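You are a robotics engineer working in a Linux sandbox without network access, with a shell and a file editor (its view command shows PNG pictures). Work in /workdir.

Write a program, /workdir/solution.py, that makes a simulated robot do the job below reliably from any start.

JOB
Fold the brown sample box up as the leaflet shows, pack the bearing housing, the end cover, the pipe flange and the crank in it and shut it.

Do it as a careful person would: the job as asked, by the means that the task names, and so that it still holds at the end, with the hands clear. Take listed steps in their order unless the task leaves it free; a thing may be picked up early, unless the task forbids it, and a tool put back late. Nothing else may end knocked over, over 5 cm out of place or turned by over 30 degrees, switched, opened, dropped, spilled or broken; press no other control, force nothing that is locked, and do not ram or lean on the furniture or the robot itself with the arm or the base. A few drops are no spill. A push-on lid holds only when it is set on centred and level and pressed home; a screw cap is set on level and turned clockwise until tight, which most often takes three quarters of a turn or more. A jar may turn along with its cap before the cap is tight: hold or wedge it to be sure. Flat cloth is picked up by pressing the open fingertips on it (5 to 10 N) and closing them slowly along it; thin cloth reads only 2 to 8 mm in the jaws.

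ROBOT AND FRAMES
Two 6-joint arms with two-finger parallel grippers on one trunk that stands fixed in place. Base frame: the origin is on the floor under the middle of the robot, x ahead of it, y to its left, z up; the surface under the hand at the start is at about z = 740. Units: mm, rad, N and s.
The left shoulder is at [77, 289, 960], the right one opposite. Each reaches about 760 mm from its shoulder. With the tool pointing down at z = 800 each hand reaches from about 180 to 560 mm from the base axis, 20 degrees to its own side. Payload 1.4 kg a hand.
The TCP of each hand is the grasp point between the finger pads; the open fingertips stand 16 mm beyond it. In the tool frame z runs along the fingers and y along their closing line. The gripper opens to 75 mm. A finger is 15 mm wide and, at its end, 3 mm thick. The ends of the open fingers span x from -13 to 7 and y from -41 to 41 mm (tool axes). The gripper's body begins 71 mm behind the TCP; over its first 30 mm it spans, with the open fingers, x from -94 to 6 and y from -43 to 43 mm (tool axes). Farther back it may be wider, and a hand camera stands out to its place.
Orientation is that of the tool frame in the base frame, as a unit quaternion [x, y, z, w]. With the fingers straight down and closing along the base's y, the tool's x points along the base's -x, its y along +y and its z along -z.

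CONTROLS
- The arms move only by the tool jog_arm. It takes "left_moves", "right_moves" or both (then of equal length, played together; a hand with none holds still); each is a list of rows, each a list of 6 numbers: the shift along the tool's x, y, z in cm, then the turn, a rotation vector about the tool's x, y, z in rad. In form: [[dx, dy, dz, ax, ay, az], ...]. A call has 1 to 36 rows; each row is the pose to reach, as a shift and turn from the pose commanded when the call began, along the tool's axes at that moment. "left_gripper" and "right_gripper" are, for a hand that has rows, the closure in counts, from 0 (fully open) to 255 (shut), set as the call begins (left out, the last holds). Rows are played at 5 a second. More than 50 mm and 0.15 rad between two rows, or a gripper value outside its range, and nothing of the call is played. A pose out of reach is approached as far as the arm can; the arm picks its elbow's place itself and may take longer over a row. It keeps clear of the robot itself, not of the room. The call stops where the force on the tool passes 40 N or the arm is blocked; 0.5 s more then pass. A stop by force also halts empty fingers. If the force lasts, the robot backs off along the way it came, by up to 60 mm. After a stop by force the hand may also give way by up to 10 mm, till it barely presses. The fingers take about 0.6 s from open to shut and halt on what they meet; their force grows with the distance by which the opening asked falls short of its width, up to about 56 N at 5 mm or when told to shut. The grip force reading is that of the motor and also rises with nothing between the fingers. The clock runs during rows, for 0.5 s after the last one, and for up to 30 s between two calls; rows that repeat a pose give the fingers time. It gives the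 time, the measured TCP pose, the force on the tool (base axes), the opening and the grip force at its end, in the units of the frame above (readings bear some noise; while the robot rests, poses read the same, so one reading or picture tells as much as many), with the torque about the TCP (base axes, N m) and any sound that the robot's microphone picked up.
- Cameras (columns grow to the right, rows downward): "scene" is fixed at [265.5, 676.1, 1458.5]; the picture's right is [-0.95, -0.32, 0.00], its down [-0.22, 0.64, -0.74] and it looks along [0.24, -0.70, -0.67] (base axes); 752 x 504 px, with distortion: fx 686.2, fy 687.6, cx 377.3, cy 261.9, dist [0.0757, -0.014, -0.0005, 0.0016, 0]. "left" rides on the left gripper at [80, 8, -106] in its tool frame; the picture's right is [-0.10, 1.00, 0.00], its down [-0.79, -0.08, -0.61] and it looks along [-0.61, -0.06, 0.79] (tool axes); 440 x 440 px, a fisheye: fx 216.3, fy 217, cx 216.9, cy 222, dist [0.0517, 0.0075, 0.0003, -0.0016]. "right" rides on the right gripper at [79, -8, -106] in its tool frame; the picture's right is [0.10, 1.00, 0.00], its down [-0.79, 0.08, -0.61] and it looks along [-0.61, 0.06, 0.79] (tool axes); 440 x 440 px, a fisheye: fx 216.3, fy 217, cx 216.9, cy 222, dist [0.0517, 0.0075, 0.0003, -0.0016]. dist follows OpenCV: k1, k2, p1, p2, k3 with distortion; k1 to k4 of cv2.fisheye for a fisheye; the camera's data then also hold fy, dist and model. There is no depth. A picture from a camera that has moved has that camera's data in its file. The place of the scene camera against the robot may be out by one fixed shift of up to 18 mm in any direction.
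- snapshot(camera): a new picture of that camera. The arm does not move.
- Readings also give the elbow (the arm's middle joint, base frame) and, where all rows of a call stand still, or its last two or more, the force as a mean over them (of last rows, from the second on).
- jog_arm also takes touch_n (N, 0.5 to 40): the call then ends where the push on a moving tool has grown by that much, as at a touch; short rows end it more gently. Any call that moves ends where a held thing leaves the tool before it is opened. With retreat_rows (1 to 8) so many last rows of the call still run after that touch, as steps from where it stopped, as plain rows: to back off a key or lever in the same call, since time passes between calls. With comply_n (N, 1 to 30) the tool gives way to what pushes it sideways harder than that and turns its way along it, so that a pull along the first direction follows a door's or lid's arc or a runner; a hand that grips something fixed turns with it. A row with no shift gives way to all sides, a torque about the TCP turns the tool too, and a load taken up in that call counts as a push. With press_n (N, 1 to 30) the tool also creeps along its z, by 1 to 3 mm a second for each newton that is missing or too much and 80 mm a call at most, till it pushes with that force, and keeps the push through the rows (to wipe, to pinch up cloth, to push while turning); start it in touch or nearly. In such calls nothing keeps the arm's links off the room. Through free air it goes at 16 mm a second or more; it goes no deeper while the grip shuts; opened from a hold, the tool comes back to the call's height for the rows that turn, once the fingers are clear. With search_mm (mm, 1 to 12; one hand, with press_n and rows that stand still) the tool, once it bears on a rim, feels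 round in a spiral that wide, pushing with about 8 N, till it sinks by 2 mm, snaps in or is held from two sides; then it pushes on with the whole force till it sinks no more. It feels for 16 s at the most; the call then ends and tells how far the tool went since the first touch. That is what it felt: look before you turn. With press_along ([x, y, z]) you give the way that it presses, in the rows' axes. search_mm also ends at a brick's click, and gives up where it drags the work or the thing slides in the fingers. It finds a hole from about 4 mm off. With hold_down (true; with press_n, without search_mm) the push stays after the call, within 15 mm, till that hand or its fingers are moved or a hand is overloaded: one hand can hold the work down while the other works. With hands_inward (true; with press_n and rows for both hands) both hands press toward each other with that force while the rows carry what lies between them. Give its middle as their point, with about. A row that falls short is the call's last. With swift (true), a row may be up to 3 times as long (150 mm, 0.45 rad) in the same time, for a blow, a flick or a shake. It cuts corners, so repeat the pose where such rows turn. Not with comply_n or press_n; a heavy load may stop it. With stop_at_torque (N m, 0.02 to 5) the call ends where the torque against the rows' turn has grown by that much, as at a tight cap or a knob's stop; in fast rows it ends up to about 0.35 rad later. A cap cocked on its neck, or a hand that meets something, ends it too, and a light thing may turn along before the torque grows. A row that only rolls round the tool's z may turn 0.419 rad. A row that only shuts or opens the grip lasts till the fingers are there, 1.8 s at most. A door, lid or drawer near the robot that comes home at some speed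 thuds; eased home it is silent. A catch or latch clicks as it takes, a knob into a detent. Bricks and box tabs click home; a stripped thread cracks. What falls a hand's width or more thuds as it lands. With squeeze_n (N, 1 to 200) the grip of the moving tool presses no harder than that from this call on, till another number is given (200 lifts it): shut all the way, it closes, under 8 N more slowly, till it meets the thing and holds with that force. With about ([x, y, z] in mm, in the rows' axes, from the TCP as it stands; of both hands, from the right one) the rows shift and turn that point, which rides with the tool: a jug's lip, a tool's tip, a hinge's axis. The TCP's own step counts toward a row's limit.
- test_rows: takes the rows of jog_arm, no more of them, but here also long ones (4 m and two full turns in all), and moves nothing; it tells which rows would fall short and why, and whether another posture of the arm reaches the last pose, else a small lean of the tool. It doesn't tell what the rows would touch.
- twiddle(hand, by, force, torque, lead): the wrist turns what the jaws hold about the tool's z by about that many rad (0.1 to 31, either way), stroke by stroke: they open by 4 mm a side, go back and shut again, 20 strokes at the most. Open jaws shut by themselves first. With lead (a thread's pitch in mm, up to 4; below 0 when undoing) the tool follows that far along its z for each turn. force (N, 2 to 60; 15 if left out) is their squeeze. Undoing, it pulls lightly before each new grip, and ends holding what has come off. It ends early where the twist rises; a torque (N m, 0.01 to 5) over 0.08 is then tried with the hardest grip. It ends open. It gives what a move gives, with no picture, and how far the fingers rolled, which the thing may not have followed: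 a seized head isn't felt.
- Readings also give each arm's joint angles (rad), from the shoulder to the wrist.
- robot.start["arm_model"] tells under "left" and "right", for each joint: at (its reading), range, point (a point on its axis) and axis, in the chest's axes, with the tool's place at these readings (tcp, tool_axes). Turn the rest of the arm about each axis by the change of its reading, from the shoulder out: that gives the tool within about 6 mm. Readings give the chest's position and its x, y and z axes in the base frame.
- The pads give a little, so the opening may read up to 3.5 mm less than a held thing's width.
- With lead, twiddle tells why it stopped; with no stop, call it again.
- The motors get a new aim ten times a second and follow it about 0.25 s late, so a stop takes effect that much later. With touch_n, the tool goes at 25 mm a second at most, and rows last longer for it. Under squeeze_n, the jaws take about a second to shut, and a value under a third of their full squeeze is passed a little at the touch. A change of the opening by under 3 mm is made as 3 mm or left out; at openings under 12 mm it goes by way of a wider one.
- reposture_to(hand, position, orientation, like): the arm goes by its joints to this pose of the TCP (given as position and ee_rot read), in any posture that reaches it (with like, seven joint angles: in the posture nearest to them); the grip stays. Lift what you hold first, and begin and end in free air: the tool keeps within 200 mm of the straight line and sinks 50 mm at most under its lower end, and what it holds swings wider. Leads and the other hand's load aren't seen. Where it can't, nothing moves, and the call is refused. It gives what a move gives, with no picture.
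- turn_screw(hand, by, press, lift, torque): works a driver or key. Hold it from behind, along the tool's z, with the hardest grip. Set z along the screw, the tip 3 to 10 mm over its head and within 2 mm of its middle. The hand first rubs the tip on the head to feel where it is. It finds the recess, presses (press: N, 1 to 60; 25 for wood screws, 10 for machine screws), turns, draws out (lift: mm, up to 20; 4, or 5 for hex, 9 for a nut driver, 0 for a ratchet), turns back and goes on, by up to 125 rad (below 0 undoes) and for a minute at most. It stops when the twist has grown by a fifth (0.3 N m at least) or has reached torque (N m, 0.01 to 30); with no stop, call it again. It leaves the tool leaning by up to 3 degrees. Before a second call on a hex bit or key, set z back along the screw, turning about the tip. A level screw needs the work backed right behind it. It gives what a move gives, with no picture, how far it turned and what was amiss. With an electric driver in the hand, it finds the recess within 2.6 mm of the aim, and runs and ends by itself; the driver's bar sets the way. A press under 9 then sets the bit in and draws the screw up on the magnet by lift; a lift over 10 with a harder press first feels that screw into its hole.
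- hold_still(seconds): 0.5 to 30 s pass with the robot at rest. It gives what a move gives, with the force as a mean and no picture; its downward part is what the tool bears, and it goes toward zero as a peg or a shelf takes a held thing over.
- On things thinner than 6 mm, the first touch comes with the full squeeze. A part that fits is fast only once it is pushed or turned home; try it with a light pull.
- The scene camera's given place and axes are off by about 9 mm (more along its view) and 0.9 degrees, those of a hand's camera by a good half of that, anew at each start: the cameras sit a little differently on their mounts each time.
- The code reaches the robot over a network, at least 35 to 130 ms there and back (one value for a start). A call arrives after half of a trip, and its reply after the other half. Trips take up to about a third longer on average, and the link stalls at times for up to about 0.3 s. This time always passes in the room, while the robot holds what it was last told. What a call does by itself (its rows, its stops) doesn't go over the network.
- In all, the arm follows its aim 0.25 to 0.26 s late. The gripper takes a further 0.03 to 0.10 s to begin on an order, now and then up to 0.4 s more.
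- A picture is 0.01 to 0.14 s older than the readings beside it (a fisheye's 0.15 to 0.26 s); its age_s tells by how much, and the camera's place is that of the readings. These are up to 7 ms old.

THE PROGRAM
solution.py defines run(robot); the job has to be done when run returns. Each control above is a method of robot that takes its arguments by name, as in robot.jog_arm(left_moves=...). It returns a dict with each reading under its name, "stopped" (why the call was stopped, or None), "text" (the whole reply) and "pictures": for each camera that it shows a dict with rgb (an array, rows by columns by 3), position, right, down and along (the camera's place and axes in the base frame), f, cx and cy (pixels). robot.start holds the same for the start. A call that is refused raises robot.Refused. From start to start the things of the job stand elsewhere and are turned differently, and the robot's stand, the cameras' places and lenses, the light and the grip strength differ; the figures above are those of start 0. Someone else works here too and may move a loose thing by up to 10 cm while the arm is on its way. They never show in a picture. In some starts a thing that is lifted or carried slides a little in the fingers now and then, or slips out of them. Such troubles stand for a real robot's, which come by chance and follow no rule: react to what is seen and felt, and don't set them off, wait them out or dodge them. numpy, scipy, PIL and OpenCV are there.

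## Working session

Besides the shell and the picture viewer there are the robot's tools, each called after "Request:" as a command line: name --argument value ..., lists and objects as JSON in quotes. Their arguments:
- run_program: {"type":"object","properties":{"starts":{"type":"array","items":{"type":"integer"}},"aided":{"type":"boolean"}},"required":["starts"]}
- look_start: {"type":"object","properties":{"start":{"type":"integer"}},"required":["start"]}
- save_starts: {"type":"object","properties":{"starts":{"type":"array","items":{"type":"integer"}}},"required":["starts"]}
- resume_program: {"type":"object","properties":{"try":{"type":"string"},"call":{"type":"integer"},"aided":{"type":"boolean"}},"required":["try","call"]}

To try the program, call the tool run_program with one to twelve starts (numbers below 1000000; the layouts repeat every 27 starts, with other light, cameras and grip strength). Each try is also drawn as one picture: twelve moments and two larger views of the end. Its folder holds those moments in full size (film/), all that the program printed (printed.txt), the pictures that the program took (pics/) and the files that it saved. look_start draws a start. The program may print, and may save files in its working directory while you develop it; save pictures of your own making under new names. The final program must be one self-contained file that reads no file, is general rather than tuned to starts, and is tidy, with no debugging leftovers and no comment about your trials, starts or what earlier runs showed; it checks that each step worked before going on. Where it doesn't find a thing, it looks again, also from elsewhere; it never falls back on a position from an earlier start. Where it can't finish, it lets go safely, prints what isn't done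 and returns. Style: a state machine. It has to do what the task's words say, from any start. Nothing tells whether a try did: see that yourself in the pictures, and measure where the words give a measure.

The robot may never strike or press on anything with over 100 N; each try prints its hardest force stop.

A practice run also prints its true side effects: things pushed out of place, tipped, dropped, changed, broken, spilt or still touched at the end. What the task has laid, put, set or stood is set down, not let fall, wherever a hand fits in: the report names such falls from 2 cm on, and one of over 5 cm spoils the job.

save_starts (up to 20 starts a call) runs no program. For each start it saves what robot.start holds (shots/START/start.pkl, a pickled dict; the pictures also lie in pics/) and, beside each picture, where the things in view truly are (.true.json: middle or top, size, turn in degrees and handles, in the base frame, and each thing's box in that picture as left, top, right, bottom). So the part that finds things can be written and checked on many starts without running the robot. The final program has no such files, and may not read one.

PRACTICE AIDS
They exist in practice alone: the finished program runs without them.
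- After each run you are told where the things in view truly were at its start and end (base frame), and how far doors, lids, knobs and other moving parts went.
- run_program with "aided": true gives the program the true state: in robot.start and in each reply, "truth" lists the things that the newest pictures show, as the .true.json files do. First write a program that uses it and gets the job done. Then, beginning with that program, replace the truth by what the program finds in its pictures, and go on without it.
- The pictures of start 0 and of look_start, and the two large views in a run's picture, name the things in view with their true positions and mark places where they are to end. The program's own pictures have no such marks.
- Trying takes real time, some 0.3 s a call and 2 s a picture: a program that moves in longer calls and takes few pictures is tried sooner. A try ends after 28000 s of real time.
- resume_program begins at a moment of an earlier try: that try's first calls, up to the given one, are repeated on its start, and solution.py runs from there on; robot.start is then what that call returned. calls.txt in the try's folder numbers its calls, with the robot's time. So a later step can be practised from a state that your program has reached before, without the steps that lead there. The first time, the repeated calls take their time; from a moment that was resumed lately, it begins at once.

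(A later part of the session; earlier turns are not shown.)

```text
truly, parts that move: brown sample box right lid wing turns from 90 (shut) to 0 (open) degrees: 0 at the start, 0 to 97.2 on the way, 87.2 at the end; brown sample box right back ear turns from 90 (shut) to 0 (open) degrees: 0 at the start, -78.4 to 154.1 on the way, 90 at the end; brown sample box left back ear turns from 90 (shut) to 0 (open) degrees: 0 at the start, -76.3 to 157.7 on the way, 90.5 at the end; brown sample box lid turns from 90 (shut) to 0 (open) degrees: 0 at the start, -0.3 to 92.2 on the way, 92.1 at the end; brown sample box left lid wing turns from 90 (shut) to 0 (open) degrees: 0 at the start, 0 to 99.9 on the way, 87.4 at the end; brown sample box left side turns from 90 (shut) to 0 (open) degrees: 0 at the start, 0 to 159.9 on the way, 91.4 at the end; brown sample box lid flap turns from 90 (shut) to 0 (open) degrees: 0 at the start, 0 to 172 on the way, 98.3 at the end; brown sample box back wall turns from 90 (shut) to 0 (open) degrees: -0 at the start, -0.4 to 90.7 on the way, 90.6 at the end

start 259: the program ran to its end; ended at 1367 s after 786 calls; force stops 0; side effects: none; picture: runs/088_start259/film.png
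truly, at the start (base frame, mm): brown sample box middle [458.0, -85.0, 741.0], turned -67.0 degrees; bearing housing middle [591.0, 312.0, 751.0], turned -77.0 degrees; brown sample box inside top [460.0, -84.0, 743.0], turned -67.0 degrees; end cover middle [510.0, 140.0, 751.0], turned -38.0 degrees; pipe flange middle [391.0, -357.0, 752.0], turned 22.0 degrees; crank middle [682.0, -233.0, 751.0], turned 72.0 degrees; brown sample box inner wall middle [327.0, -139.0, 741.0], turned to 0.0 degrees (shut 90.0, open 0.0); brown sample box wall top middle [348.0, -131.0, 741.0], turned to -0.0 degrees (shut 90.0, open 0.0); brown sample box front wall middle [369.0, -122.0, 741.0], turned to -0.0 degrees (shut 90.0, open 0.0); brown sample box right front ear middle [413.0, -229.0, 741.0], turned to 0.0 degrees (shut 90.0, open 0.0); brown sample box left front ear middle [324.0, -15.0, 741.0], turned to 0.0 degrees (shut 90.0, open 0.0); brown sample box right side middle [503.0, -192.0, 741.0], turned to 0.0 degrees (shut 90.0, open 0.0); brown sample box left side middle [414.0, 22.0, 741.0], turned to 0.0 degrees (shut 90.0, open 0.0); brown sample box back wall middle [547.0, -48.0, 741.0], turned to -0.0 degrees (shut 90.0, open 0.0); brown sample box right back ear middle [591.0, -155.0, 741.0], turned to 0.0 degrees (shut 90.0, open 0.0); brown sample box left back ear middle [502.0, 59.0, 741.0], turned to 0.0 degrees (shut 90.0, open 0.0)
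truly, at the end (base frame, mm): brown sample box inside top [417.0, -1.0, 743.0], turned 91.0 degrees; brown sample box right side middle [418.0, 95.0, 761.0], turned to 91.3 degrees (shut 90.0, open 0.0); brown sample box left side middle [420.0, -97.0, 761.0], turned to 91.5 degrees (shut 90.0, open 0.0); brown sample box right lid wing middle [415.0, 92.0, 762.0], turned to 87.4 degrees (shut 90.0, open 0.0); brown sample box back wall middle [342.0, -1.0, 761.0], turned to 90.6 degrees (shut 90.0, open 0.0); brown sample box lid middle [414.0, -1.0, 777.0], turned to 92.1 degrees (shut 90.0, open 0.0); brown sample box wall top middle [492.0, 0.0, 781.0], turned to 80.5 degrees (shut 90.0, open 0.0); brown sample box inner wall middle [488.0, 0.0, 763.0], turned to 98.3 degrees (shut 90.0, open 0.0); brown sample box front wall middle [496.0, 0.0, 761.0], turned to 89.3 degrees (shut 90.0, open 0.0)
truly, parts that move: brown sample box inner wall turns from 90 (shut) to 0 (open) degrees: 0 at the start, 0 to 109.6 on the way, 98.3 at the end; brown sample box wall top turns from 90 (shut) to 0 (open) degrees: -0 at the start, -0.8 to 98.3 on the way, 80.5 at the end; brown sample box front wall turns from 90 (shut) to 0 (open) degrees: -0 at the start, -0.7 to 91.2 on the way, 89.3 at the end; brown sample box right front ear turns from 90 (shut) to 0 (open) degrees: 0 at the start, -76.9 to 154.3 on the way, 89.5 at the end; brown sample box left front ear turns from 90 (shut) to 0 (open) degrees: 0 at the start, -78.3 to 152.5 on the way, 89.5 at the end; brown sample box right side turns from 90 (shut) to 0 (open) degrees: 0 at the start, 0 to 160.1 on the way, 91.3 at the end; brown sample box left side turns from 90 (shut) to 0 (open) degrees: 0 at the start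, 0 to 160.5 on the way, 91.5 at the end; brown sample box back wall turns from 90 (shut) to 0 (open) degrees: -0 at the start, -0.5 to 90.8 on the way, 90.6 at the end

start 260: the program ran to its end; ended at 1328 s after 752 calls; force stops 0; side effects: none; picture: runs/088_start260/film.png
truly, at the start (base frame, mm): brown sample box middle [446.0, -44.0, 741.0], turned 68.0 degrees; bearing housing middle [418.0, 219.0, 751.0], turned 69.0 degrees; brown sample box inside top [445.0, -44.0, 743.0], turned 68.0 degrees; end cover middle [547.0, 192.0, 751.0], turned -63.0 degrees; pipe flange middle [363.0, -366.0, 752.0], turned -72.0 degrees; crank middle [261.0, -276.0, 751.0], turned -73.0 degrees; brown sample box left back ear middle [314.0, -116.0, 741.0], turned to 0.0 degrees (shut 90.0, open 0.0); brown sample box left lid wing middle [230.0, -72.0, 741.0], turned to 0.0 degrees (shut 90.0, open 0.0); brown sample box left side middle [403.0, -152.0, 741.0], turned to 0.0 degrees (shut 90.0, open 0.0); brown sample box back wall middle [357.0, -8.0, 741.0], turned to -0.0 degrees (shut 90.0, open 0.0); brown sample box lid middle [272.0, 26.0, 741.0], turned to -0.0 degrees (shut 90.0, open 0.0); brown sample box left front ear middle [493.0, -188.0, 741.0], turned to 0.0 degrees (shut 90.0, open 0.0); brown sample box lid flap middle [192.0, 58.0, 741.0], turned to 0.0 degrees (shut 90.0, open 0.0); brown sample box front wall middle [535.0, -80.0, 741.0], turned to -0.0 degrees (shut 90.0, open 0.0); brown sample box wall top middle [557.0, -89.0, 741.0], turned to -0.0 degrees (shut 90.0, open 0.0); brown sample box right back ear middle [401.0, 99.0, 741.0], turned to 0.0 degrees (shut 90.0, open 0.0)
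truly, at the end (base frame, mm): brown sample box inside top [414.0, -4.0, 743.0], turned 89.0 degrees; brown sample box left side middle [415.0, -101.0, 761.0], turned to 91.2 degrees (shut 90.0, open 0.0); brown sample box right side middle [417.0, 92.0, 761.0], turned to 90.5 degrees (shut 90.0, open 0.0); brown sample box right lid wing middle [414.0, 88.0, 762.0], turned to 87.2 degrees (shut 90.0, open 0.0); brown sample box back wall middle [340.0, -4.0, 761.0], turned to 90.6 degrees (shut 90.0, open 0.0); brown sample box lid middle [411.0, -4.0, 777.0], turned to 92.2 degrees (shut 90.0, open 0.0); brown sample box wall top middle [490.0, -5.0, 781.0], turned to 80.8 degrees (shut 90.0, open 0.0); brown sample box inner wall middle [486.0, -5.0, 762.0], turned to 98.1 degrees (shut 90.0, open 0.0); brown sample box front wall middle [493.0, -5.0, 761.0], turned to 89.3 degrees (shut 90.0, open 0.0)
truly, parts that move: brown sample box left back ear turns from 90 (shut) to 0 (open) degrees: 0 at the start, -78.4 to 152.5 on the way, 89.9 at the end; brown sample box left lid wing turns from 90 (shut) to 0 (open) degrees: 0 at the start, 0 to 99.7 on the way, 87.4 at the end; brown sample box left side turns from 90 (shut) to 0 (open) degrees: 0 at the start, 0 to 160.5 on the way, 91.2 at the end; brown sample box back wall turns from 90 (shut) to 0 (open) degrees: -0 at the start, -0.5 to 90.7 on the way, 90.6 at the end; brown sample box lid turns from 90 (shut) to 0 (open) degrees: -0 at the start, -0.2 to 92.2 on the way, 92.2 at the end; brown sample box left front ear turns from 90 (shut) to 0 (open) degrees: 0 at the start, -78.4 to 155.7 on the way, 89.5 at the end; brown sample box lid flap turns from 90 (shut) to 0 (open) degrees: 0 at the start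, 0 to 172 on the way, 98.6 at the end; brown sample box front wall turns from 90 (shut) to 0 (open) degrees: -0 at the start, -0.7 to 91.6 on the way, 89.3 at the end
pack: the bearing housing isn't in the fingers
pack: stopped in row 21 (right hand): the held thing left the tool; the commanded pose is now the measured one
```

```bash
cd /workdir; cat > t_end.py <<'EOF'
import sys,glob,cv2,numpy as np,json,os
run=sys.argv[1];tiles=[]
for d in sorted(glob.glob(f'runs/{run}_start*')):
    L=sorted(glob.glob(d+'/pics/*_left.png'),key=lambda f:int(os.path.basename(f).split('_')[0]))
    row=[]
    for f in (L[-3],L[-1]):
        im=cv2.imread(f);hsv=cv2.cvtColor(im,cv2.COLOR_BGR2HSV);m=(hsv[...,1]>70)&(hsv[...,0]>8)&(hsv[...,0]<25)&(hsv[...,2]>60)
        n,lab,st,c=cv2.connectedComponentsWithStats(np.uint8(m));k=1+st[1:,4].argmax();x,y=st[k,0]+st[k,2]//2,st[k,1]+st[k,3]//2
        cr=cv2.getRectSubPix(im,(160,160),(float(x),float(y)));row.append(cv2.resize(cr,(260,260),interpolation=cv2.INTER_CUBIC))
    t=np.hstack(row);cv2.putText(t,d[-3:],(4,18),0,0.6,(0,255,255),2);tiles.append(t)
while len(tiles)%3: tiles.append(tiles[0]*0)
cv2.imwrite('v/end.png',np.vstack([np.hstack(tiles[i:i+3]) for i in range(0,len(tiles),3)]))
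EOF
python3 t_end.py 088
```

```text
(no output)
```

View /workdir/v/end.png

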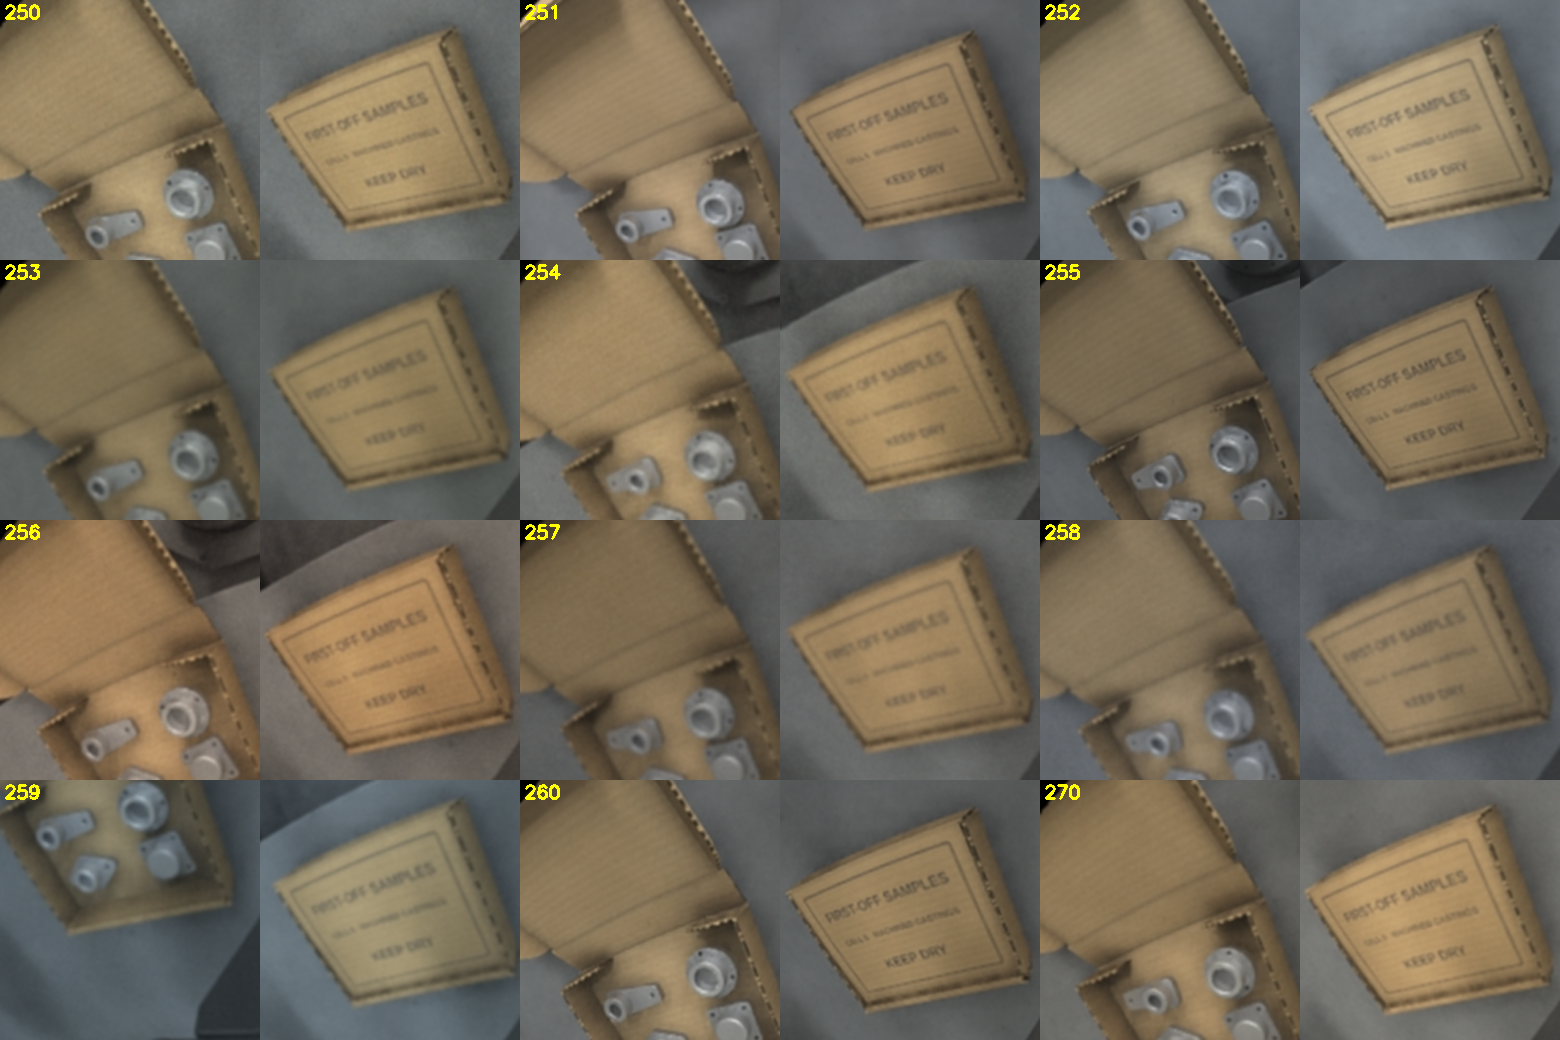

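Request:
run_program --starts '[261,262,263,264,265,266,267,268,269,271,272,273]'

```text
start 261: the program ran to its end; ended at 1312 s after 719 calls; force stops 0; side effects: none; picture: runs/089_start261/film.png
truly, at the start (base frame, mm): brown sample box middle [402.0, 18.0, 741.0], turned -117.0 degrees; bearing housing middle [307.0, 214.0, 751.0], turned -41.0 degrees; brown sample box inside top [404.0, 17.0, 743.0], turned -117.0 degrees; end cover middle [432.0, 205.0, 751.0], turned -115.0 degrees; pipe flange middle [426.0, -309.0, 752.0], turned 89.0 degrees; crank middle [392.0, -198.0, 751.0], turned 109.0 degrees; brown sample box right side middle [349.0, -85.0, 741.0], turned to 0.0 degrees (shut 90.0, open 0.0); brown sample box right back ear middle [434.0, -128.0, 741.0], turned to 0.0 degrees (shut 90.0, open 0.0); brown sample box inner wall middle [276.0, 83.0, 741.0], turned to 0.0 degrees (shut 90.0, open 0.0); brown sample box wall top middle [296.0, 73.0, 741.0], turned to 0.0 degrees (shut 90.0, open 0.0); brown sample box front wall middle [317.0, 63.0, 741.0], turned to -0.0 degrees (shut 90.0, open 0.0); brown sample box left front ear middle [369.0, 166.0, 741.0], turned to 0.0 degrees (shut 90.0, open 0.0); brown sample box right front ear middle [262.0, -40.0, 741.0], turned to 0.0 degrees (shut 90.0, open 0.0); brown sample box right lid wing middle [522.0, -164.0, 741.0], turned to 0.0 degrees (shut 90.0, open 0.0); brown sample box left side middle [456.0, 121.0, 741.0], turned to 0.0 degrees (shut 90.0, open 0.0); brown sample box back wall middle [488.0, -26.0, 741.0], turned to -0.0 degrees (shut 90.0, open 0.0)
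truly, at the end (base frame, mm): brown sample box inside top [412.0, 0.0, 743.0], turned 90.0 degrees; brown sample box right side middle [415.0, 96.0, 761.0], turned to 91.2 degrees (shut 90.0, open 0.0); brown sample box right lid wing middle [412.0, 93.0, 762.0], turned to 87.4 degrees (shut 90.0, open 0.0); brown sample box left side middle [414.0, -96.0, 761.0], turned to 90.6 degrees (shut 90.0, open 0.0); brown sample box back wall middle [338.0, 0.0, 761.0], turned to 90.6 degrees (shut 90.0, open 0.0); brown sample box lid middle [410.0, 0.0, 777.0], turned to 92.1 degrees (shut 90.0, open 0.0); brown sample box wall top middle [488.0, 0.0, 781.0], turned to 80.8 degrees (shut 90.0, open 0.0); brown sample box lid flap middle [478.0, 0.0, 759.0], turned to 98.4 degrees (shut 90.0, open 0.0); brown sample box inner wall middle [484.0, 0.0, 762.0], turned to 98.0 degrees (shut 90.0, open 0.0); brown sample box front wall middle [491.0, 0.0, 761.0], turned to 89.3 degrees (shut 90.0, open 0.0)
truly, parts that move: brown sample box right side turns from 90 (shut) to 0 (open) degrees: 0 at the start, 0 to 160.3 on the way, 91.2 at the end; brown sample box right back ear turns from 90 (shut) to 0 (open) degrees: 0 at the start, -77.7 to 159.1 on the way, 91.5 at the end; brown sample box inner wall turns from 90 (shut) to 0 (open) degrees: 0 at the start, 0 to 108.1 on the way, 98 at the end; brown sample box wall top turns from 90 (shut) to 0 (open) degrees: 0 at the start, -1.1 to 98.4 on the way, 80.8 at the end; brown sample box front wall turns from 90 (shut) to 0 (open) degrees: -0 at the start, -0.5 to 91.4 on the way, 89.3 at the end; brown sample box left front ear turns from 90 (shut) to 0 (open) degrees: 0 at the start, -78.9 to 148.3 on the way, 89.5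 at the end; brown sample box right front ear turns from 90 (shut) to 0 (open) degrees: 0 at the start, -77.8 to 155.5 on the way, 89.5 at the end; brown sample box right lid wing turns from 90 (shut) to 0 (open) degrees: 0 at the start, 0 to 97.2 on the way, 87.4 at the end

start 262: the program ran to its end; ended at 1244 s after 719 calls; force stops 0; side effects: none; picture: runs/089_start262/film.png
truly, at the start (base frame, mm): brown sample box middle [493.0, 70.0, 741.0], turned 107.0 degrees; bearing housing middle [381.0, 284.0, 751.0], turned 63.0 degrees; brown sample box inside top [491.0, 69.0, 743.0], turned 107.0 degrees; end cover middle [469.0, 319.0, 751.0], turned 131.0 degrees; pipe flange middle [379.0, -179.0, 752.0], turned 53.0 degrees; crank middle [350.0, -295.0, 751.0], turned 82.0 degrees; brown sample box left lid wing middle [344.0, -89.0, 741.0], turned to 0.0 degrees (shut 90.0, open 0.0); brown sample box right back ear middle [367.0, 152.0, 741.0], turned to 0.0 degrees (shut 90.0, open 0.0); brown sample box lid middle [314.0, 13.0, 741.0], turned to 0.0 degrees (shut 90.0, open 0.0); brown sample box right lid wing middle [280.0, 114.0, 741.0], turned to 0.0 degrees (shut 90.0, open 0.0); brown sample box left back ear middle [437.0, -69.0, 741.0], turned to 0.0 degrees (shut 90.0, open 0.0); brown sample box lid flap middle [232.0, -13.0, 741.0], turned to -0.0 degrees (shut 90.0, open 0.0); brown sample box right side middle [458.0, 180.0, 741.0], turned to 0.0 degrees (shut 90.0, open 0.0); brown sample box back wall middle [401.0, 41.0, 741.0], turned to -0.0 degrees (shut 90.0, open 0.0); brown sample box left side middle [528.0, -41.0, 741.0], turned to 0.0 degrees (shut 90.0, open 0.0); brown sample box right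 front ear middle [551.0, 209.0, 741.0], turned to 0.0 degrees (shut 90.0, open 0.0)
truly, at the end (base frame, mm): brown sample box inside top [412.0, 4.0, 743.0], turned 90.0 degrees; brown sample box right side middle [414.0, 100.0, 761.0], turned to 91.5 degrees (shut 90.0, open 0.0); brown sample box right lid wing middle [411.0, 96.0, 762.0], turned to 87.4 degrees (shut 90.0, open 0.0); brown sample box left side middle [414.0, -93.0, 761.0], turned to 90.1 degrees (shut 90.0, open 0.0); brown sample box back wall middle [338.0, 4.0, 761.0], turned to 90.6 degrees (shut 90.0, open 0.0); brown sample box lid middle [409.0, 4.0, 777.0], turned to 92.2 degrees (shut 90.0, open 0.0); brown sample box wall top middle [487.0, 4.0, 781.0], turned to 81.0 degrees (shut 90.0, open 0.0); brown sample box inner wall middle [484.0, 4.0, 762.0], turned to 97.8 degrees (shut 90.0, open 0.0); brown sample box front wall middle [491.0, 4.0, 761.0], turned to 89.3 degrees (shut 90.0, open 0.0)
truly, parts that move: brown sample box left lid wing turns from 90 (shut) to 0 (open) degrees: 0 at the start, 0 to 96.7 on the way, 87.2 at the end; brown sample box right back ear turns from 90 (shut) to 0 (open) degrees: 0 at the start, -78.9 to 159.5 on the way, 91.6 at the end; brown sample box lid turns from 90 (shut) to 0 (open) degrees: 0 at the start, -0.5 to 92.2 on the way, 92.2 at the end; brown sample box right lid wing turns from 90 (shut) to 0 (open) degrees: 0 at the start, 0 to 99.7 on the way, 87.4 at the end; brown sample box left back ear turns from 90 (shut) to 0 (open) degrees: 0 at the start, -78.7 to 152.8 on the way, 90 at the end; brown sample box lid flap turns from 90 (shut) to 0 (open) degrees: -0 at the start, -0 to 172 on the way, 98.6 at the end; brown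 sample box right side turns from 90 (shut) to 0 (open) degrees: 0 at the start, 0 to 160.8 on the way, 91.5 at the end; brown sample box back wall turns from 90 (shut) to 0 (open) degrees: -0 at the start, -0.2 to 90.7 on the way, 90.6 at the end

start 263: the program ran to its end; ended at 1283 s after 715 calls; force stops 0; side effects: none; picture: runs/089_start263/film.png
truly, at the start (base frame, mm): brown sample box middle [368.0, 31.0, 741.0], turned -109.0 degrees; bearing housing middle [400.0, 444.0, 751.0], turned -66.0 degrees; brown sample box inside top [370.0, 30.0, 743.0], turned -109.0 degrees; end cover middle [363.0, 265.0, 751.0], turned -45.0 degrees; pipe flange middle [350.0, -287.0, 752.0], turned 80.0 degrees; crank middle [337.0, -190.0, 751.0], turned -83.0 degrees; brown sample box left front ear middle [314.0, 172.0, 741.0], turned to 0.0 degrees (shut 90.0, open 0.0); brown sample box left side middle [406.0, 140.0, 741.0], turned to 0.0 degrees (shut 90.0, open 0.0); brown sample box right side middle [331.0, -79.0, 741.0], turned to 0.0 degrees (shut 90.0, open 0.0); brown sample box right front ear middle [239.0, -48.0, 741.0], turned to 0.0 degrees (shut 90.0, open 0.0); brown sample box right back ear middle [421.0, -110.0, 741.0], turned to 0.0 degrees (shut 90.0, open 0.0); brown sample box front wall middle [277.0, 62.0, 741.0], turned to -0.0 degrees (shut 90.0, open 0.0); brown sample box wall top middle [255.0, 69.0, 741.0], turned to 0.0 degrees (shut 90.0, open 0.0); brown sample box inner wall middle [234.0, 76.0, 741.0], turned to 0.0 degrees (shut 90.0, open 0.0); brown sample box left back ear middle [496.0, 109.0, 741.0], turned to 0.0 degrees (shut 90.0, open 0.0); brown sample box back wall middle [459.0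, -1.0, 741.0], turned to -0.0 degrees (shut 90.0, open 0.0)
truly, at the end (base frame, mm): brown sample box inside top [409.0, 7.0, 743.0], turned 90.0 degrees; brown sample box right side middle [411.0, 103.0, 761.0], turned to 91.2 degrees (shut 90.0, open 0.0); brown sample box right lid wing middle [408.0, 99.0, 762.0], turned to 87.4 degrees (shut 90.0, open 0.0); brown sample box left side middle [412.0, -89.0, 761.0], turned to 91.4 degrees (shut 90.0, open 0.0); brown sample box back wall middle [335.0, 6.0, 761.0], turned to 90.7 degrees (shut 90.0, open 0.0); brown sample box lid middle [407.0, 7.0, 777.0], turned to 92.1 degrees (shut 90.0, open 0.0); brown sample box wall top middle [485.0, 7.0, 781.0], turned to 81.4 degrees (shut 90.0, open 0.0); brown sample box inner wall middle [481.0, 7.0, 762.0], turned to 97.4 degrees (shut 90.0, open 0.0); brown sample box front wall middle [488.0, 7.0, 761.0], turned to 89.3 degrees (shut 90.0, open 0.0)
truly, parts that move: brown sample box left front ear turns from 90 (shut) to 0 (open) degrees: 0 at the start, -77.6 to 154.6 on the way, 89.5 at the end; brown sample box left side turns from 90 (shut) to 0 (open) degrees: 0 at the start, 0 to 160.3 on the way, 91.4 at the end; brown sample box right side turns from 90 (shut) to 0 (open) degrees: 0 at the start, 0 to 160.8 on the way, 91.2 at the end; brown sample box right front ear turns from 90 (shut) to 0 (open) degrees: 0 at the start, -78.9 to 152.4 on the way, 89.5 at the end; brown sample box right back ear turns from 90 (shut) to 0 (open) degrees: 0 at the start, -78.9 to 162 on the way, 93.3 at the end; brown sample box front wall turns from 90 (shut) to 0 (open) degrees: -0 at the start, -0.7 to 91.6 on the way, 89.3 at the end; brown sample box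 wall top turns from 90 (shut) to 0 (open) degrees: 0 at the start, -0.9 to 98.6 on the way, 81.4 at the end; brown sample box inner wall turns from 90 (shut) to 0 (open) degrees: 0 at the start, 0 to 108.7 on the way, 97.4 at the end
pack: the bearing housing isn't in the fingers

start 264: the program ran to its end; ended at 1411 s after 797 calls; force stops 0; side effects: none; picture: runs/089_start264/film.png
truly, at the start (base frame, mm): brown sample box middle [527.0, -146.0, 741.0], turned 122.0 degrees; bearing housing middle [401.0, 129.0, 751.0], turned 118.0 degrees; brown sample box inside top [525.0, -147.0, 743.0], turned 122.0 degrees; end cover middle [587.0, 265.0, 751.0], turned 166.0 degrees; pipe flange middle [469.0, -418.0, 752.0], turned -66.0 degrees; crank middle [598.0, -340.0, 751.0], turned -16.0 degrees; brown sample box right back ear middle [385.0, -97.0, 741.0], turned to 0.0 degrees (shut 90.0, open 0.0); brown sample box right side middle [466.0, -47.0, 741.0], turned to 0.0 degrees (shut 90.0, open 0.0); brown sample box right lid wing middle [309.0, -154.0, 741.0], turned to 0.0 degrees (shut 90.0, open 0.0); brown sample box right front ear middle [549.0, 4.0, 741.0], turned to 0.0 degrees (shut 90.0, open 0.0); brown sample box lid flap middle [293.0, -289.0, 741.0], turned to 0.0 degrees (shut 90.0, open 0.0); brown sample box back wall middle [445.0, -196.0, 741.0], turned to -0.0 degrees (shut 90.0, open 0.0); brown sample box left lid wing middle [421.0, -336.0, 741.0], turned to 0.0 degrees (shut 90.0, open 0.0); brown sample box lid middle [367.0, -244.0, 741.0], turned to 0.0 degrees (shut 90.0, open 0.0); brown sample box front wall middle [609.0, -96.0, 741.0], turned to -0.0 degrees (shut 90.0, open 0.0); brown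 sample box wall top middle [629.0, -84.0, 741.0], turned to 0.0 degrees (shut 90.0, open 0.0)
truly, at the end (base frame, mm): brown sample box inside top [415.0, -9.0, 743.0], turned 92.0 degrees; brown sample box left side middle [420.0, -105.0, 761.0], turned to 90.0 degrees (shut 90.0, open 0.0); brown sample box left lid wing middle [417.0, -102.0, 762.0], turned to 87.2 degrees (shut 90.0, open 0.0); brown sample box right side middle [414.0, 87.0, 761.0], turned to 90.1 degrees (shut 90.0, open 0.0); brown sample box right lid wing middle [411.0, 84.0, 762.0], turned to 87.2 degrees (shut 90.0, open 0.0); brown sample box back wall middle [341.0, -12.0, 761.0], turned to 90.6 degrees (shut 90.0, open 0.0); brown sample box lid middle [412.0, -9.0, 777.0], turned to 92.2 degrees (shut 90.0, open 0.0); brown sample box wall top middle [490.0, -6.0, 781.0], turned to 80.9 degrees (shut 90.0, open 0.0); brown sample box inner wall middle [487.0, -7.0, 762.0], turned to 97.9 degrees (shut 90.0, open 0.0); brown sample box front wall middle [494.0, -6.0, 761.0], turned to 89.3 degrees (shut 90.0, open 0.0)
truly, parts that move: brown sample box right back ear turns from 90 (shut) to 0 (open) degrees: 0 at the start, -78 to 153.7 on the way, 90 at the end; brown sample box right side turns from 90 (shut) to 0 (open) degrees: 0 at the start, 0 to 160.4 on the way, 90.1 at the end; brown sample box right lid wing turns from 90 (shut) to 0 (open) degrees: 0 at the start, 0 to 105.8 on the way, 87.2 at the end; brown sample box right front ear turns from 90 (shut) to 0 (open) degrees: 0 at the start, -78 to 145.7 on the way, 89.5 at the end; brown sample box lid flap turns from 90 (shut) to 0 (open) degrees: 0 at the start, 0 to 172 on the way, 98.3 at the end; brown sample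 box back wall turns from 90 (shut) to 0 (open) degrees: -0 at the start, -0.3 to 90.6 on the way, 90.6 at the end; brown sample box left lid wing turns from 90 (shut) to 0 (open) degrees: 0 at the start, 0 to 97.2 on the way, 87.2 at the end; brown sample box lid turns from 90 (shut) to 0 (open) degrees: 0 at the start, -0.4 to 92.2 on the way, 92.2 at the end
clear: stopped in row 3 (left hand): the held thing left the tool; the commanded pose is now the measured one
clear: the end cover isn't in the fingers
pack: stopped in row 6 (left hand): the held thing left the tool; the commanded pose is now the measured one

start 265: the program ran to its end; ended at 1221 s after 686 calls; force stops 0; side effects: none; picture: runs/089_start265/film.png
truly, at the start (base frame, mm): brown sample box middle [431.0, 56.0, 741.0], turned -108.0 degrees; bearing housing middle [539.0, 367.0, 751.0], turned -101.0 degrees; brown sample box inside top [432.0, 55.0, 743.0], turned -108.0 degrees; end cover middle [563.0, 268.0, 751.0], turned 31.0 degrees; pipe flange middle [408.0, -223.0, 752.0], turned 100.0 degrees; crank middle [574.0, -220.0, 751.0], turned 112.0 degrees; brown sample box right front ear middle [302.0, -24.0, 741.0], turned to 0.0 degrees (shut 90.0, open 0.0); brown sample box right side middle [394.0, -55.0, 741.0], turned to 0.0 degrees (shut 90.0, open 0.0); brown sample box right back ear middle [485.0, -84.0, 741.0], turned to 0.0 degrees (shut 90.0, open 0.0); brown sample box front wall middle [339.0, 85.0, 741.0], turned to -0.0 degrees (shut 90.0, open 0.0); brown sample box wall top middle [317.0, 93.0, 741.0], turned to 0.0 degrees (shut 90.0, open 0.0); brown sample box inner wall middle [296.0, 100.0, 741.0], turned to 0.0 degrees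 (shut 90.0, open 0.0); brown sample box back wall middle [522.0, 26.0, 741.0], turned to -0.0 degrees (shut 90.0, open 0.0); brown sample box right lid wing middle [578.0, -105.0, 741.0], turned to 0.0 degrees (shut 90.0, open 0.0); brown sample box left front ear middle [374.0, 196.0, 741.0], turned to 0.0 degrees (shut 90.0, open 0.0); brown sample box lid middle [609.0, -3.0, 741.0], turned to 0.0 degrees (shut 90.0, open 0.0)
truly, at the end (base frame, mm): brown sample box inside top [415.0, 4.0, 743.0], turned 90.0 degrees; brown sample box right side middle [417.0, 100.0, 761.0], turned to 91.0 degrees (shut 90.0, open 0.0); brown sample box right lid wing middle [414.0, 97.0, 762.0], turned to 87.3 degrees (shut 90.0, open 0.0); brown sample box left side middle [417.0, -92.0, 761.0], turned to 91.2 degrees (shut 90.0, open 0.0); brown sample box back wall middle [340.0, 4.0, 761.0], turned to 90.6 degrees (shut 90.0, open 0.0); brown sample box lid middle [412.0, 4.0, 777.0], turned to 92.1 degrees (shut 90.0, open 0.0); brown sample box wall top middle [490.0, 4.0, 781.0], turned to 80.5 degrees (shut 90.0, open 0.0); brown sample box inner wall middle [486.0, 4.0, 763.0], turned to 98.3 degrees (shut 90.0, open 0.0); brown sample box front wall middle [493.0, 4.0, 761.0], turned to 89.3 degrees (shut 90.0, open 0.0)
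truly, parts that move: brown sample box right front ear turns from 90 (shut) to 0 (open) degrees: 0 at the start, -78.9 to 151 on the way, 89.5 at the end; brown sample box right side turns from 90 (shut) to 0 (open) degrees: 0 at the start, 0 to 160.7 on the way, 91 at the end; brown sample box right back ear turns from 90 (shut) to 0 (open) degrees: 0 at the start, -78.9 to 157.4 on the way, 91.1 at the end; brown sample box front wall turns from 90 (shut) to 0 (open) degrees: -0 at the start, -0.6 to 91.6 on the way, 89.3 at the end; brown sample box wall top turns from 90 (shut) to 0 (open) degrees: 0 at the start, -1.4 to 98.2 on the way, 80.5 at the end; brown sample box inner wall turns from 90 (shut) to 0 (open) degrees: 0 at the start, 0 to 108.6 on the way, 98.3 at the end; brown sample box back wall turns from 90 (shut) to 0 (open) degrees: -0 at the start, -0.3 to 90.7 on the way, 90.6 at the end; brown sample box right lid wing turns from 90 (shut) to 0 (open) degrees: 0 at the start, 0 to 95.8 on the way, 87.3 at the end

start 266: the program ran to its end; ended at 1189 s after 694 calls; force stops 0; side effects: none; picture: runs/089_start266/film.png
truly, at the start (base frame, mm): brown sample box middle [334.0, -22.0, 741.0], turned -91.0 degrees; bearing housing middle [300.0, 261.0, 751.0], turned -20.0 degrees; brown sample box inside top [336.0, -22.0, 743.0], turned -91.0 degrees; end cover middle [441.0, 185.0, 751.0], turned 140.0 degrees; pipe flange middle [388.0, -258.0, 752.0], turned -59.0 degrees; crank middle [497.0, -321.0, 751.0], turned -59.0 degrees; brown sample box left side middle [335.0, 94.0, 741.0], turned to 0.0 degrees (shut 90.0, open 0.0); brown sample box left front ear middle [238.0, 95.0, 741.0], turned to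 0.0 degrees (shut 90.0, open 0.0); brown sample box right side middle [332.0, -138.0, 741.0], turned to 0.0 degrees (shut 90.0, open 0.0); brown sample box right back ear middle [428.0, -139.0, 741.0], turned to 0.0 degrees (shut 90.0, open 0.0); brown sample box left back ear middle [431.0, 93.0, 741.0], turned to 0.0 degrees (shut 90.0, open 0.0); brown sample box right front ear middle [235.0, -136.0, 741.0], turned to 0.0 degrees (shut 90.0, open 0.0); brown sample box front wall middle [238.0, -21.0, 741.0], turned to -0.0 degrees (shut 90.0, open 0.0); brown sample box right lid wing middle [522.0, -131.0, 741.0], turned to 0.0 degrees (shut 90.0, open 0.0); brown sample box wall top middle [215.0, -20.0, 741.0], turned to 0.0 degrees (shut 90.0, open 0.0); brown sample box back wall middle [430.0, -23.0, 741.0], turned to -0.0 degrees (shut 90.0, open 0.0)
truly, at the end (base frame, mm): brown sample box inside top [419.0, -7.0, 743.0], turned 90.0 degrees; brown sample box right side middle [421.0, 89.0, 761.0], turned to 90.3 degrees (shut 90.0, open 0.0); brown sample box right lid wing middle [419.0, 86.0, 762.0], turned to 87.2 degrees (shut 90.0, open 0.0); brown sample box left side middle [420.0, -103.0, 761.0], turned to 90.0 degrees (shut 90.0, open 0.0); brown sample box back wall middle [344.0, -6.0, 761.0], turned to 90.8 degrees (shut 90.0, open 0.0); brown sample box lid middle [416.0, -7.0, 777.0], turned to 92.0 degrees (shut 90.0, open 0.0); brown sample box wall top middle [494.0, -7.0, 781.0], turned to 80.5 degrees (shut 90.0, open 0.0); brown sample box inner wall middle [490.0, -7.0, 763.0], turned to 98.3 degrees (shut 90.0, open 0.0); brown sample box front wall middle [498.0, -7.0, 761.0], turned to 89.3 degrees (shut 90.0, open 0.0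)
truly, parts that move: brown sample box left side turns from 90 (shut) to 0 (open) degrees: 0 at the start, 0 to 160.6 on the way, 90 at the end; brown sample box left front ear turns from 90 (shut) to 0 (open) degrees: 0 at the start, -78.7 to 147.3 on the way, 89.5 at the end; brown sample box right side turns from 90 (shut) to 0 (open) degrees: 0 at the start, 0 to 160.1 on the way, 90.3 at the end; brown sample box right back ear turns from 90 (shut) to 0 (open) degrees: 0 at the start, -77.1 to 164.3 on the way, 94.8 at the end; brown sample box left back ear turns from 90 (shut) to 0 (open) degrees: 0 at the start, -78.6 to 165.9 on the way, 95.6 at the end; brown sample box right front ear turns from 90 (shut) to 0 (open) degrees: 0 at the start, -77.2 to 146.8 on the way, 89.5 at the end; brown sample box front wall turns from 90 (shut) to 0 (open) degrees: -0 at the start, -0.7 to 91.1 on the way, 89.3 at the end; brown sample box right lid wing turns from 90 (shut) to 0 (open) degrees: 0 at the start, 0 to 100.3 on the way, 87.2 at the end
pack: the bearing housing isn't in the fingers

start 267: the program ran to its end; ended at 1282 s after 718 calls; force stops 1, the hardest at 40 N; side effects: none; picture: runs/089_start267/film.png
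truly, at the start (base frame, mm): brown sample box middle [413.0, 43.0, 741.0], turned -75.0 degrees; bearing housing middle [394.0, 227.0, 751.0], turned 140.0 degrees; brown sample box inside top [414.0, 43.0, 743.0], turned -75.0 degrees; end cover middle [267.0, 293.0, 751.0], turned -158.0 degrees; pipe flange middle [278.0, -162.0, 752.0], turned -170.0 degrees; crank middle [594.0, -78.0, 751.0], turned 15.0 degrees; brown sample box right front ear middle [350.0, -95.0, 741.0], turned to 0.0 degrees (shut 90.0, open 0.0); brown sample box wall top middle [298.0, 11.0, 741.0], turned to 0.0 degrees (shut 90.0, open 0.0); brown sample box inner wall middle [276.0, 5.0, 741.0], turned to 0.0 degrees (shut 90.0, open 0.0); brown sample box front wall middle [320.0, 17.0, 741.0], turned to -0.0 degrees (shut 90.0, open 0.0); brown sample box right side middle [444.0, -69.0, 741.0], turned to 0.0 degrees (shut 90.0, open 0.0); brown sample box left front ear middle [288.0, 129.0, 741.0], turned to 0.0 degrees (shut 90.0, open 0.0); brown sample box left side middle [382.0, 155.0, 741.0], turned to 0.0 degrees (shut 90.0, open 0.0); brown sample box right back ear middle [536.0, -43.0, 741.0], turned to 0.0 degrees (shut 90.0, open 0.0); brown sample box left back ear middle [474.0, 180.0, 741.0], turned to 0.0 degrees (shut 90.0, open 0.0); brown sample box back wall middle [506.0, 69.0, 741.0], turned to -0.0 degrees (shut 90.0, open 0.0)
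truly, at the end (base frame, mm): brown sample box inside top [411.0, 8.0, 743.0], turned 91.0 degrees; brown sample box right side middle [412.0, 104.0, 761.0], turned to 90.4 degrees (shut 90.0, open 0.0); brown sample box left side middle [414.0, -88.0, 761.0], turned to 91.2 degrees (shut 90.0, open 0.0); brown sample box right lid wing middle [409.0, 101.0, 762.0], turned to 87.2 degrees (shut 90.0, open 0.0); brown sample box back wall middle [336.0, 7.0, 761.0], turned to 90.7 degrees (shut 90.0, open 0.0); brown sample box lid middle [408.0, 8.0, 777.0], turned to 92.1 degrees (shut 90.0, open 0.0); brown sample box wall top middle [486.0, 9.0, 781.0], turned to 80.6 degrees (shut 90.0, open 0.0); brown sample box inner wall middle [483.0, 9.0, 763.0], turned to 98.2 degrees (shut 90.0, open 0.0); brown sample box front wall middle [490.0, 9.0, 761.0], turned to 89.3 degrees (shut 90.0, open 0.0)
truly, parts that move: brown sample box right front ear turns from 90 (shut) to 0 (open) degrees: 0 at the start, -78.4 to 148.2 on the way, 89.5 at the end; brown sample box wall top turns from 90 (shut) to 0 (open) degrees: 0 at the start, -1.2 to 98.3 on the way, 80.6 at the end; brown sample box inner wall turns from 90 (shut) to 0 (open) degrees: 0 at the start, 0 to 109.1 on the way, 98.2 at the end; brown sample box front wall turns from 90 (shut) to 0 (open) degrees: -0 at the start, -0.7 to 91.3 on the way, 89.3 at the end; brown sample box right side turns from 90 (shut) to 0 (open) degrees: 0 at the start, 0 to 160.5 on the way, 90.4 at the end; brown sample box left front ear turns from 90 (shut) to 0 (open) degrees: 0 at the start, -78.9 to 151.7 on the way, 89.5 at the end; brown sample box left side turns from 90 (shut) to 0 (open) degrees: 0 at the start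, 0 to 160.9 on the way, 91.2 at the end; brown sample box right back ear turns from 90 (shut) to 0 (open) degrees: 0 at the start, -78.4 to 159.4 on the way, 92.4 at the end
sides: stopped in row 6 (right hand): the force on the tool passed its limit at 40 N (the readings are from after the stop); the commanded pose is now the measured one

start 268: the program ran to its end; ended at 1262 s after 719 calls; force stops 1, the hardest at 40 N; side effects: none; picture: runs/089_start268/film.png
truly, at the start (base frame, mm): brown sample box middle [359.0, 62.0, 741.0], turned -77.0 degrees; bearing housing middle [333.0, 283.0, 751.0], turned 58.0 degrees; brown sample box inside top [360.0, 62.0, 743.0], turned -77.0 degrees; end cover middle [379.0, 364.0, 751.0], turned -147.0 degrees; pipe flange middle [500.0, -123.0, 752.0], turned -165.0 degrees; crank middle [309.0, -141.0, 751.0], turned -23.0 degrees; brown sample box right front ear middle [290.0, -73.0, 741.0], turned to 0.0 degrees (shut 90.0, open 0.0); brown sample box front wall middle [265.0, 40.0, 741.0], turned to -0.0 degrees (shut 90.0, open 0.0); brown sample box wall top middle [243.0, 35.0, 741.0], turned to -0.0 degrees (shut 90.0, open 0.0); brown sample box inner wall middle [221.0, 30.0, 741.0], turned to 0.0 degrees (shut 90.0, open 0.0); brown sample box right side middle [385.0, -51.0, 741.0], turned to 0.0 degrees (shut 90.0, open 0.0); brown sample box left back ear middle [425.0, 197.0, 741.0], turned to 0.0 degrees (shut 90.0, open 0.0); brown sample box left side middle [332.0, 175.0, 741.0], turned to 0.0 degrees (shut 90.0, open 0.0); brown sample box left front ear middle [237.0, 153.0, 741.0], turned to 0.0 degrees (shut 90.0, open 0.0); brown sample box left lid wing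 middle [519.0, 209.0, 741.0], turned to 0.0 degrees (shut 90.0, open 0.0); brown sample box right back ear middle [478.0, -29.0, 741.0], turned to 0.0 degrees (shut 90.0, open 0.0)
truly, at the end (base frame, mm): brown sample box inside top [417.0, -2.0, 743.0], turned 89.0 degrees; brown sample box right side middle [420.0, 94.0, 761.0], turned to 90.4 degrees (shut 90.0, open 0.0); brown sample box left side middle [418.0, -99.0, 761.0], turned to 90.1 degrees (shut 90.0, open 0.0); brown sample box right lid wing middle [417.0, 91.0, 762.0], turned to 87.2 degrees (shut 90.0, open 0.0); brown sample box back wall middle [342.0, -1.0, 761.0], turned to 90.7 degrees (shut 90.0, open 0.0); brown sample box lid middle [414.0, -2.0, 777.0], turned to 92.1 degrees (shut 90.0, open 0.0); brown sample box wall top middle [492.0, -3.0, 781.0], turned to 80.9 degrees (shut 90.0, open 0.0); brown sample box inner wall middle [488.0, -3.0, 762.0], turned to 97.9 degrees (shut 90.0, open 0.0); brown sample box front wall middle [496.0, -3.0, 761.0], turned to 89.3 degrees (shut 90.0, open 0.0)
truly, parts that move: brown sample box right front ear turns from 90 (shut) to 0 (open) degrees: 0 at the start, -77.2 to 145.8 on the way, 89.5 at the end; brown sample box front wall turns from 90 (shut) to 0 (open) degrees: -0 at the start, -0.8 to 91.3 on the way, 89.3 at the end; brown sample box wall top turns from 90 (shut) to 0 (open) degrees: -0 at the start, -1 to 97.7 on the way, 80.9 at the end; brown sample box inner wall turns from 90 (shut) to 0 (open) degrees: 0 at the start, 0 to 109.3 on the way, 97.9 at the end; brown sample box right side turns from 90 (shut) to 0 (open) degrees: 0 at the start, 0 to 160.1 on the way, 90.4 at the end; brown sample box left back ear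 turns from 90 (shut) to 0 (open) degrees: 0 at the start, -77.8 to 159.9 on the way, 92.7 at the end; brown sample box left side turns from 90 (shut) to 0 (open) degrees: 0 at the start, 0 to 160.3 on the way, 90.1 at the end; brown sample box left front ear turns from 90 (shut) to 0 (open) degrees: 0 at the start, -77.8 to 147.8 on the way, 89.5 at the end
sides: stopped in row 2 (left hand): the force on the tool passed its limit at 40 N (the readings are from after the stop); the commanded pose is now the measured one

start 269: the program ran to its end; ended at 1220 s after 683 calls; force stops 1, the hardest at 40 N; side effects: none; picture: runs/089_start269/film.png
truly, at the start (base frame, mm): brown sample box middle [412.0, -19.0, 741.0], turned -68.0 degrees; bearing housing middle [304.0, 283.0, 751.0], turned -23.0 degrees; brown sample box inside top [413.0, -18.0, 743.0], turned -68.0 degrees; end cover middle [240.0, 164.0, 751.0], turned -10.0 degrees; pipe flange middle [532.0, -262.0, 752.0], turned -23.0 degrees; crank middle [315.0, -392.0, 751.0], turned -53.0 degrees; brown sample box right front ear middle [365.0, -163.0, 741.0], turned to 0.0 degrees (shut 90.0, open 0.0); brown sample box right side middle [455.0, -127.0, 741.0], turned to 0.0 degrees (shut 90.0, open 0.0); brown sample box wall top middle [301.0, -64.0, 741.0], turned to 0.0 degrees (shut 90.0, open 0.0); brown sample box front wall middle [322.0, -55.0, 741.0], turned to -0.0 degrees (shut 90.0, open 0.0); brown sample box inner wall middle [281.0, -72.0, 741.0], turned to 0.0 degrees (shut 90.0, open 0.0); brown sample box left front ear middle [278.0, 52.0, 741.0], turned to 0.0 degrees (shut 90.0, open 0.0); brown sample box left side middle [368.0, 89.0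, 741.0], turned to 0.0 degrees (shut 90.0, open 0.0); brown sample box right back ear middle [544.0, -90.0, 741.0], turned to 0.0 degrees (shut 90.0, open 0.0); brown sample box back wall middle [501.0, 17.0, 741.0], turned to -0.0 degrees (shut 90.0, open 0.0); brown sample box left back ear middle [456.0, 124.0, 741.0], turned to 0.0 degrees (shut 90.0, open 0.0)
truly, at the end (base frame, mm): brown sample box inside top [405.0, 5.0, 743.0], turned 89.0 degrees; brown sample box right side middle [408.0, 101.0, 761.0], turned to 91.2 degrees (shut 90.0, open 0.0); brown sample box right lid wing middle [405.0, 97.0, 762.0], turned to 87.4 degrees (shut 90.0, open 0.0); brown sample box left side middle [405.0, -92.0, 761.0], turned to 90.5 degrees (shut 90.0, open 0.0); brown sample box back wall middle [330.0, 6.0, 761.0], turned to 90.7 degrees (shut 90.0, open 0.0); brown sample box lid middle [402.0, 5.0, 777.0], turned to 92.1 degrees (shut 90.0, open 0.0); brown sample box wall top middle [480.0, 4.0, 781.0], turned to 80.3 degrees (shut 90.0, open 0.0); brown sample box inner wall middle [476.0, 4.0, 763.0], turned to 98.5 degrees (shut 90.0, open 0.0); brown sample box front wall middle [483.0, 3.0, 761.0], turned to 89.3 degrees (shut 90.0, open 0.0)
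truly, parts that move: brown sample box right front ear turns from 90 (shut) to 0 (open) degrees: 0 at the start, -78.3 to 151.1 on the way, 89.5 at the end; brown sample box right side turns from 90 (shut) to 0 (open) degrees: 0 at the start, 0 to 160.5 on the way, 91.2 at the end; brown sample box wall top turns from 90 (shut) to 0 (open) degrees: 0 at the start, -1.2 to 98.3 on the way, 80.3 at the end; brown sample box front wall turns from 90 (shut) to 0 (open) degrees: -0 at the start, -0.8 to 91.1 on the way, 89.3 at the end; brown sample box inner wall turns from 90 (shut) to 0 (open) degrees: 0 at the start, 0 to 109.6 on the way, 98.5 at the end; brown sample box left front ear turns from 90 (shut) to 0 (open) degrees: 0 at the start, -78.2 to 149 on the way, 89.5 at the end; brown sample box left side turns from 90 (shut) to 0 (open) degrees: 0 at the start, 0 to 160.4 on the way, 90.5 at the end; brown sample box right back ear turns from 90 (shut) to 0 (open) degrees: 0 at the start, -78.3 to 162 on the way, 93.4 at the end
sides: stopped in row 2 (left hand): the force on the tool passed its limit at 40 N (the readings are from after the stop); the commanded pose is now the measured one

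start 271: the program ran to its end; ended at 1316 s after 739 calls; force stops 0; side effects: none; picture: runs/089_start271/film.png
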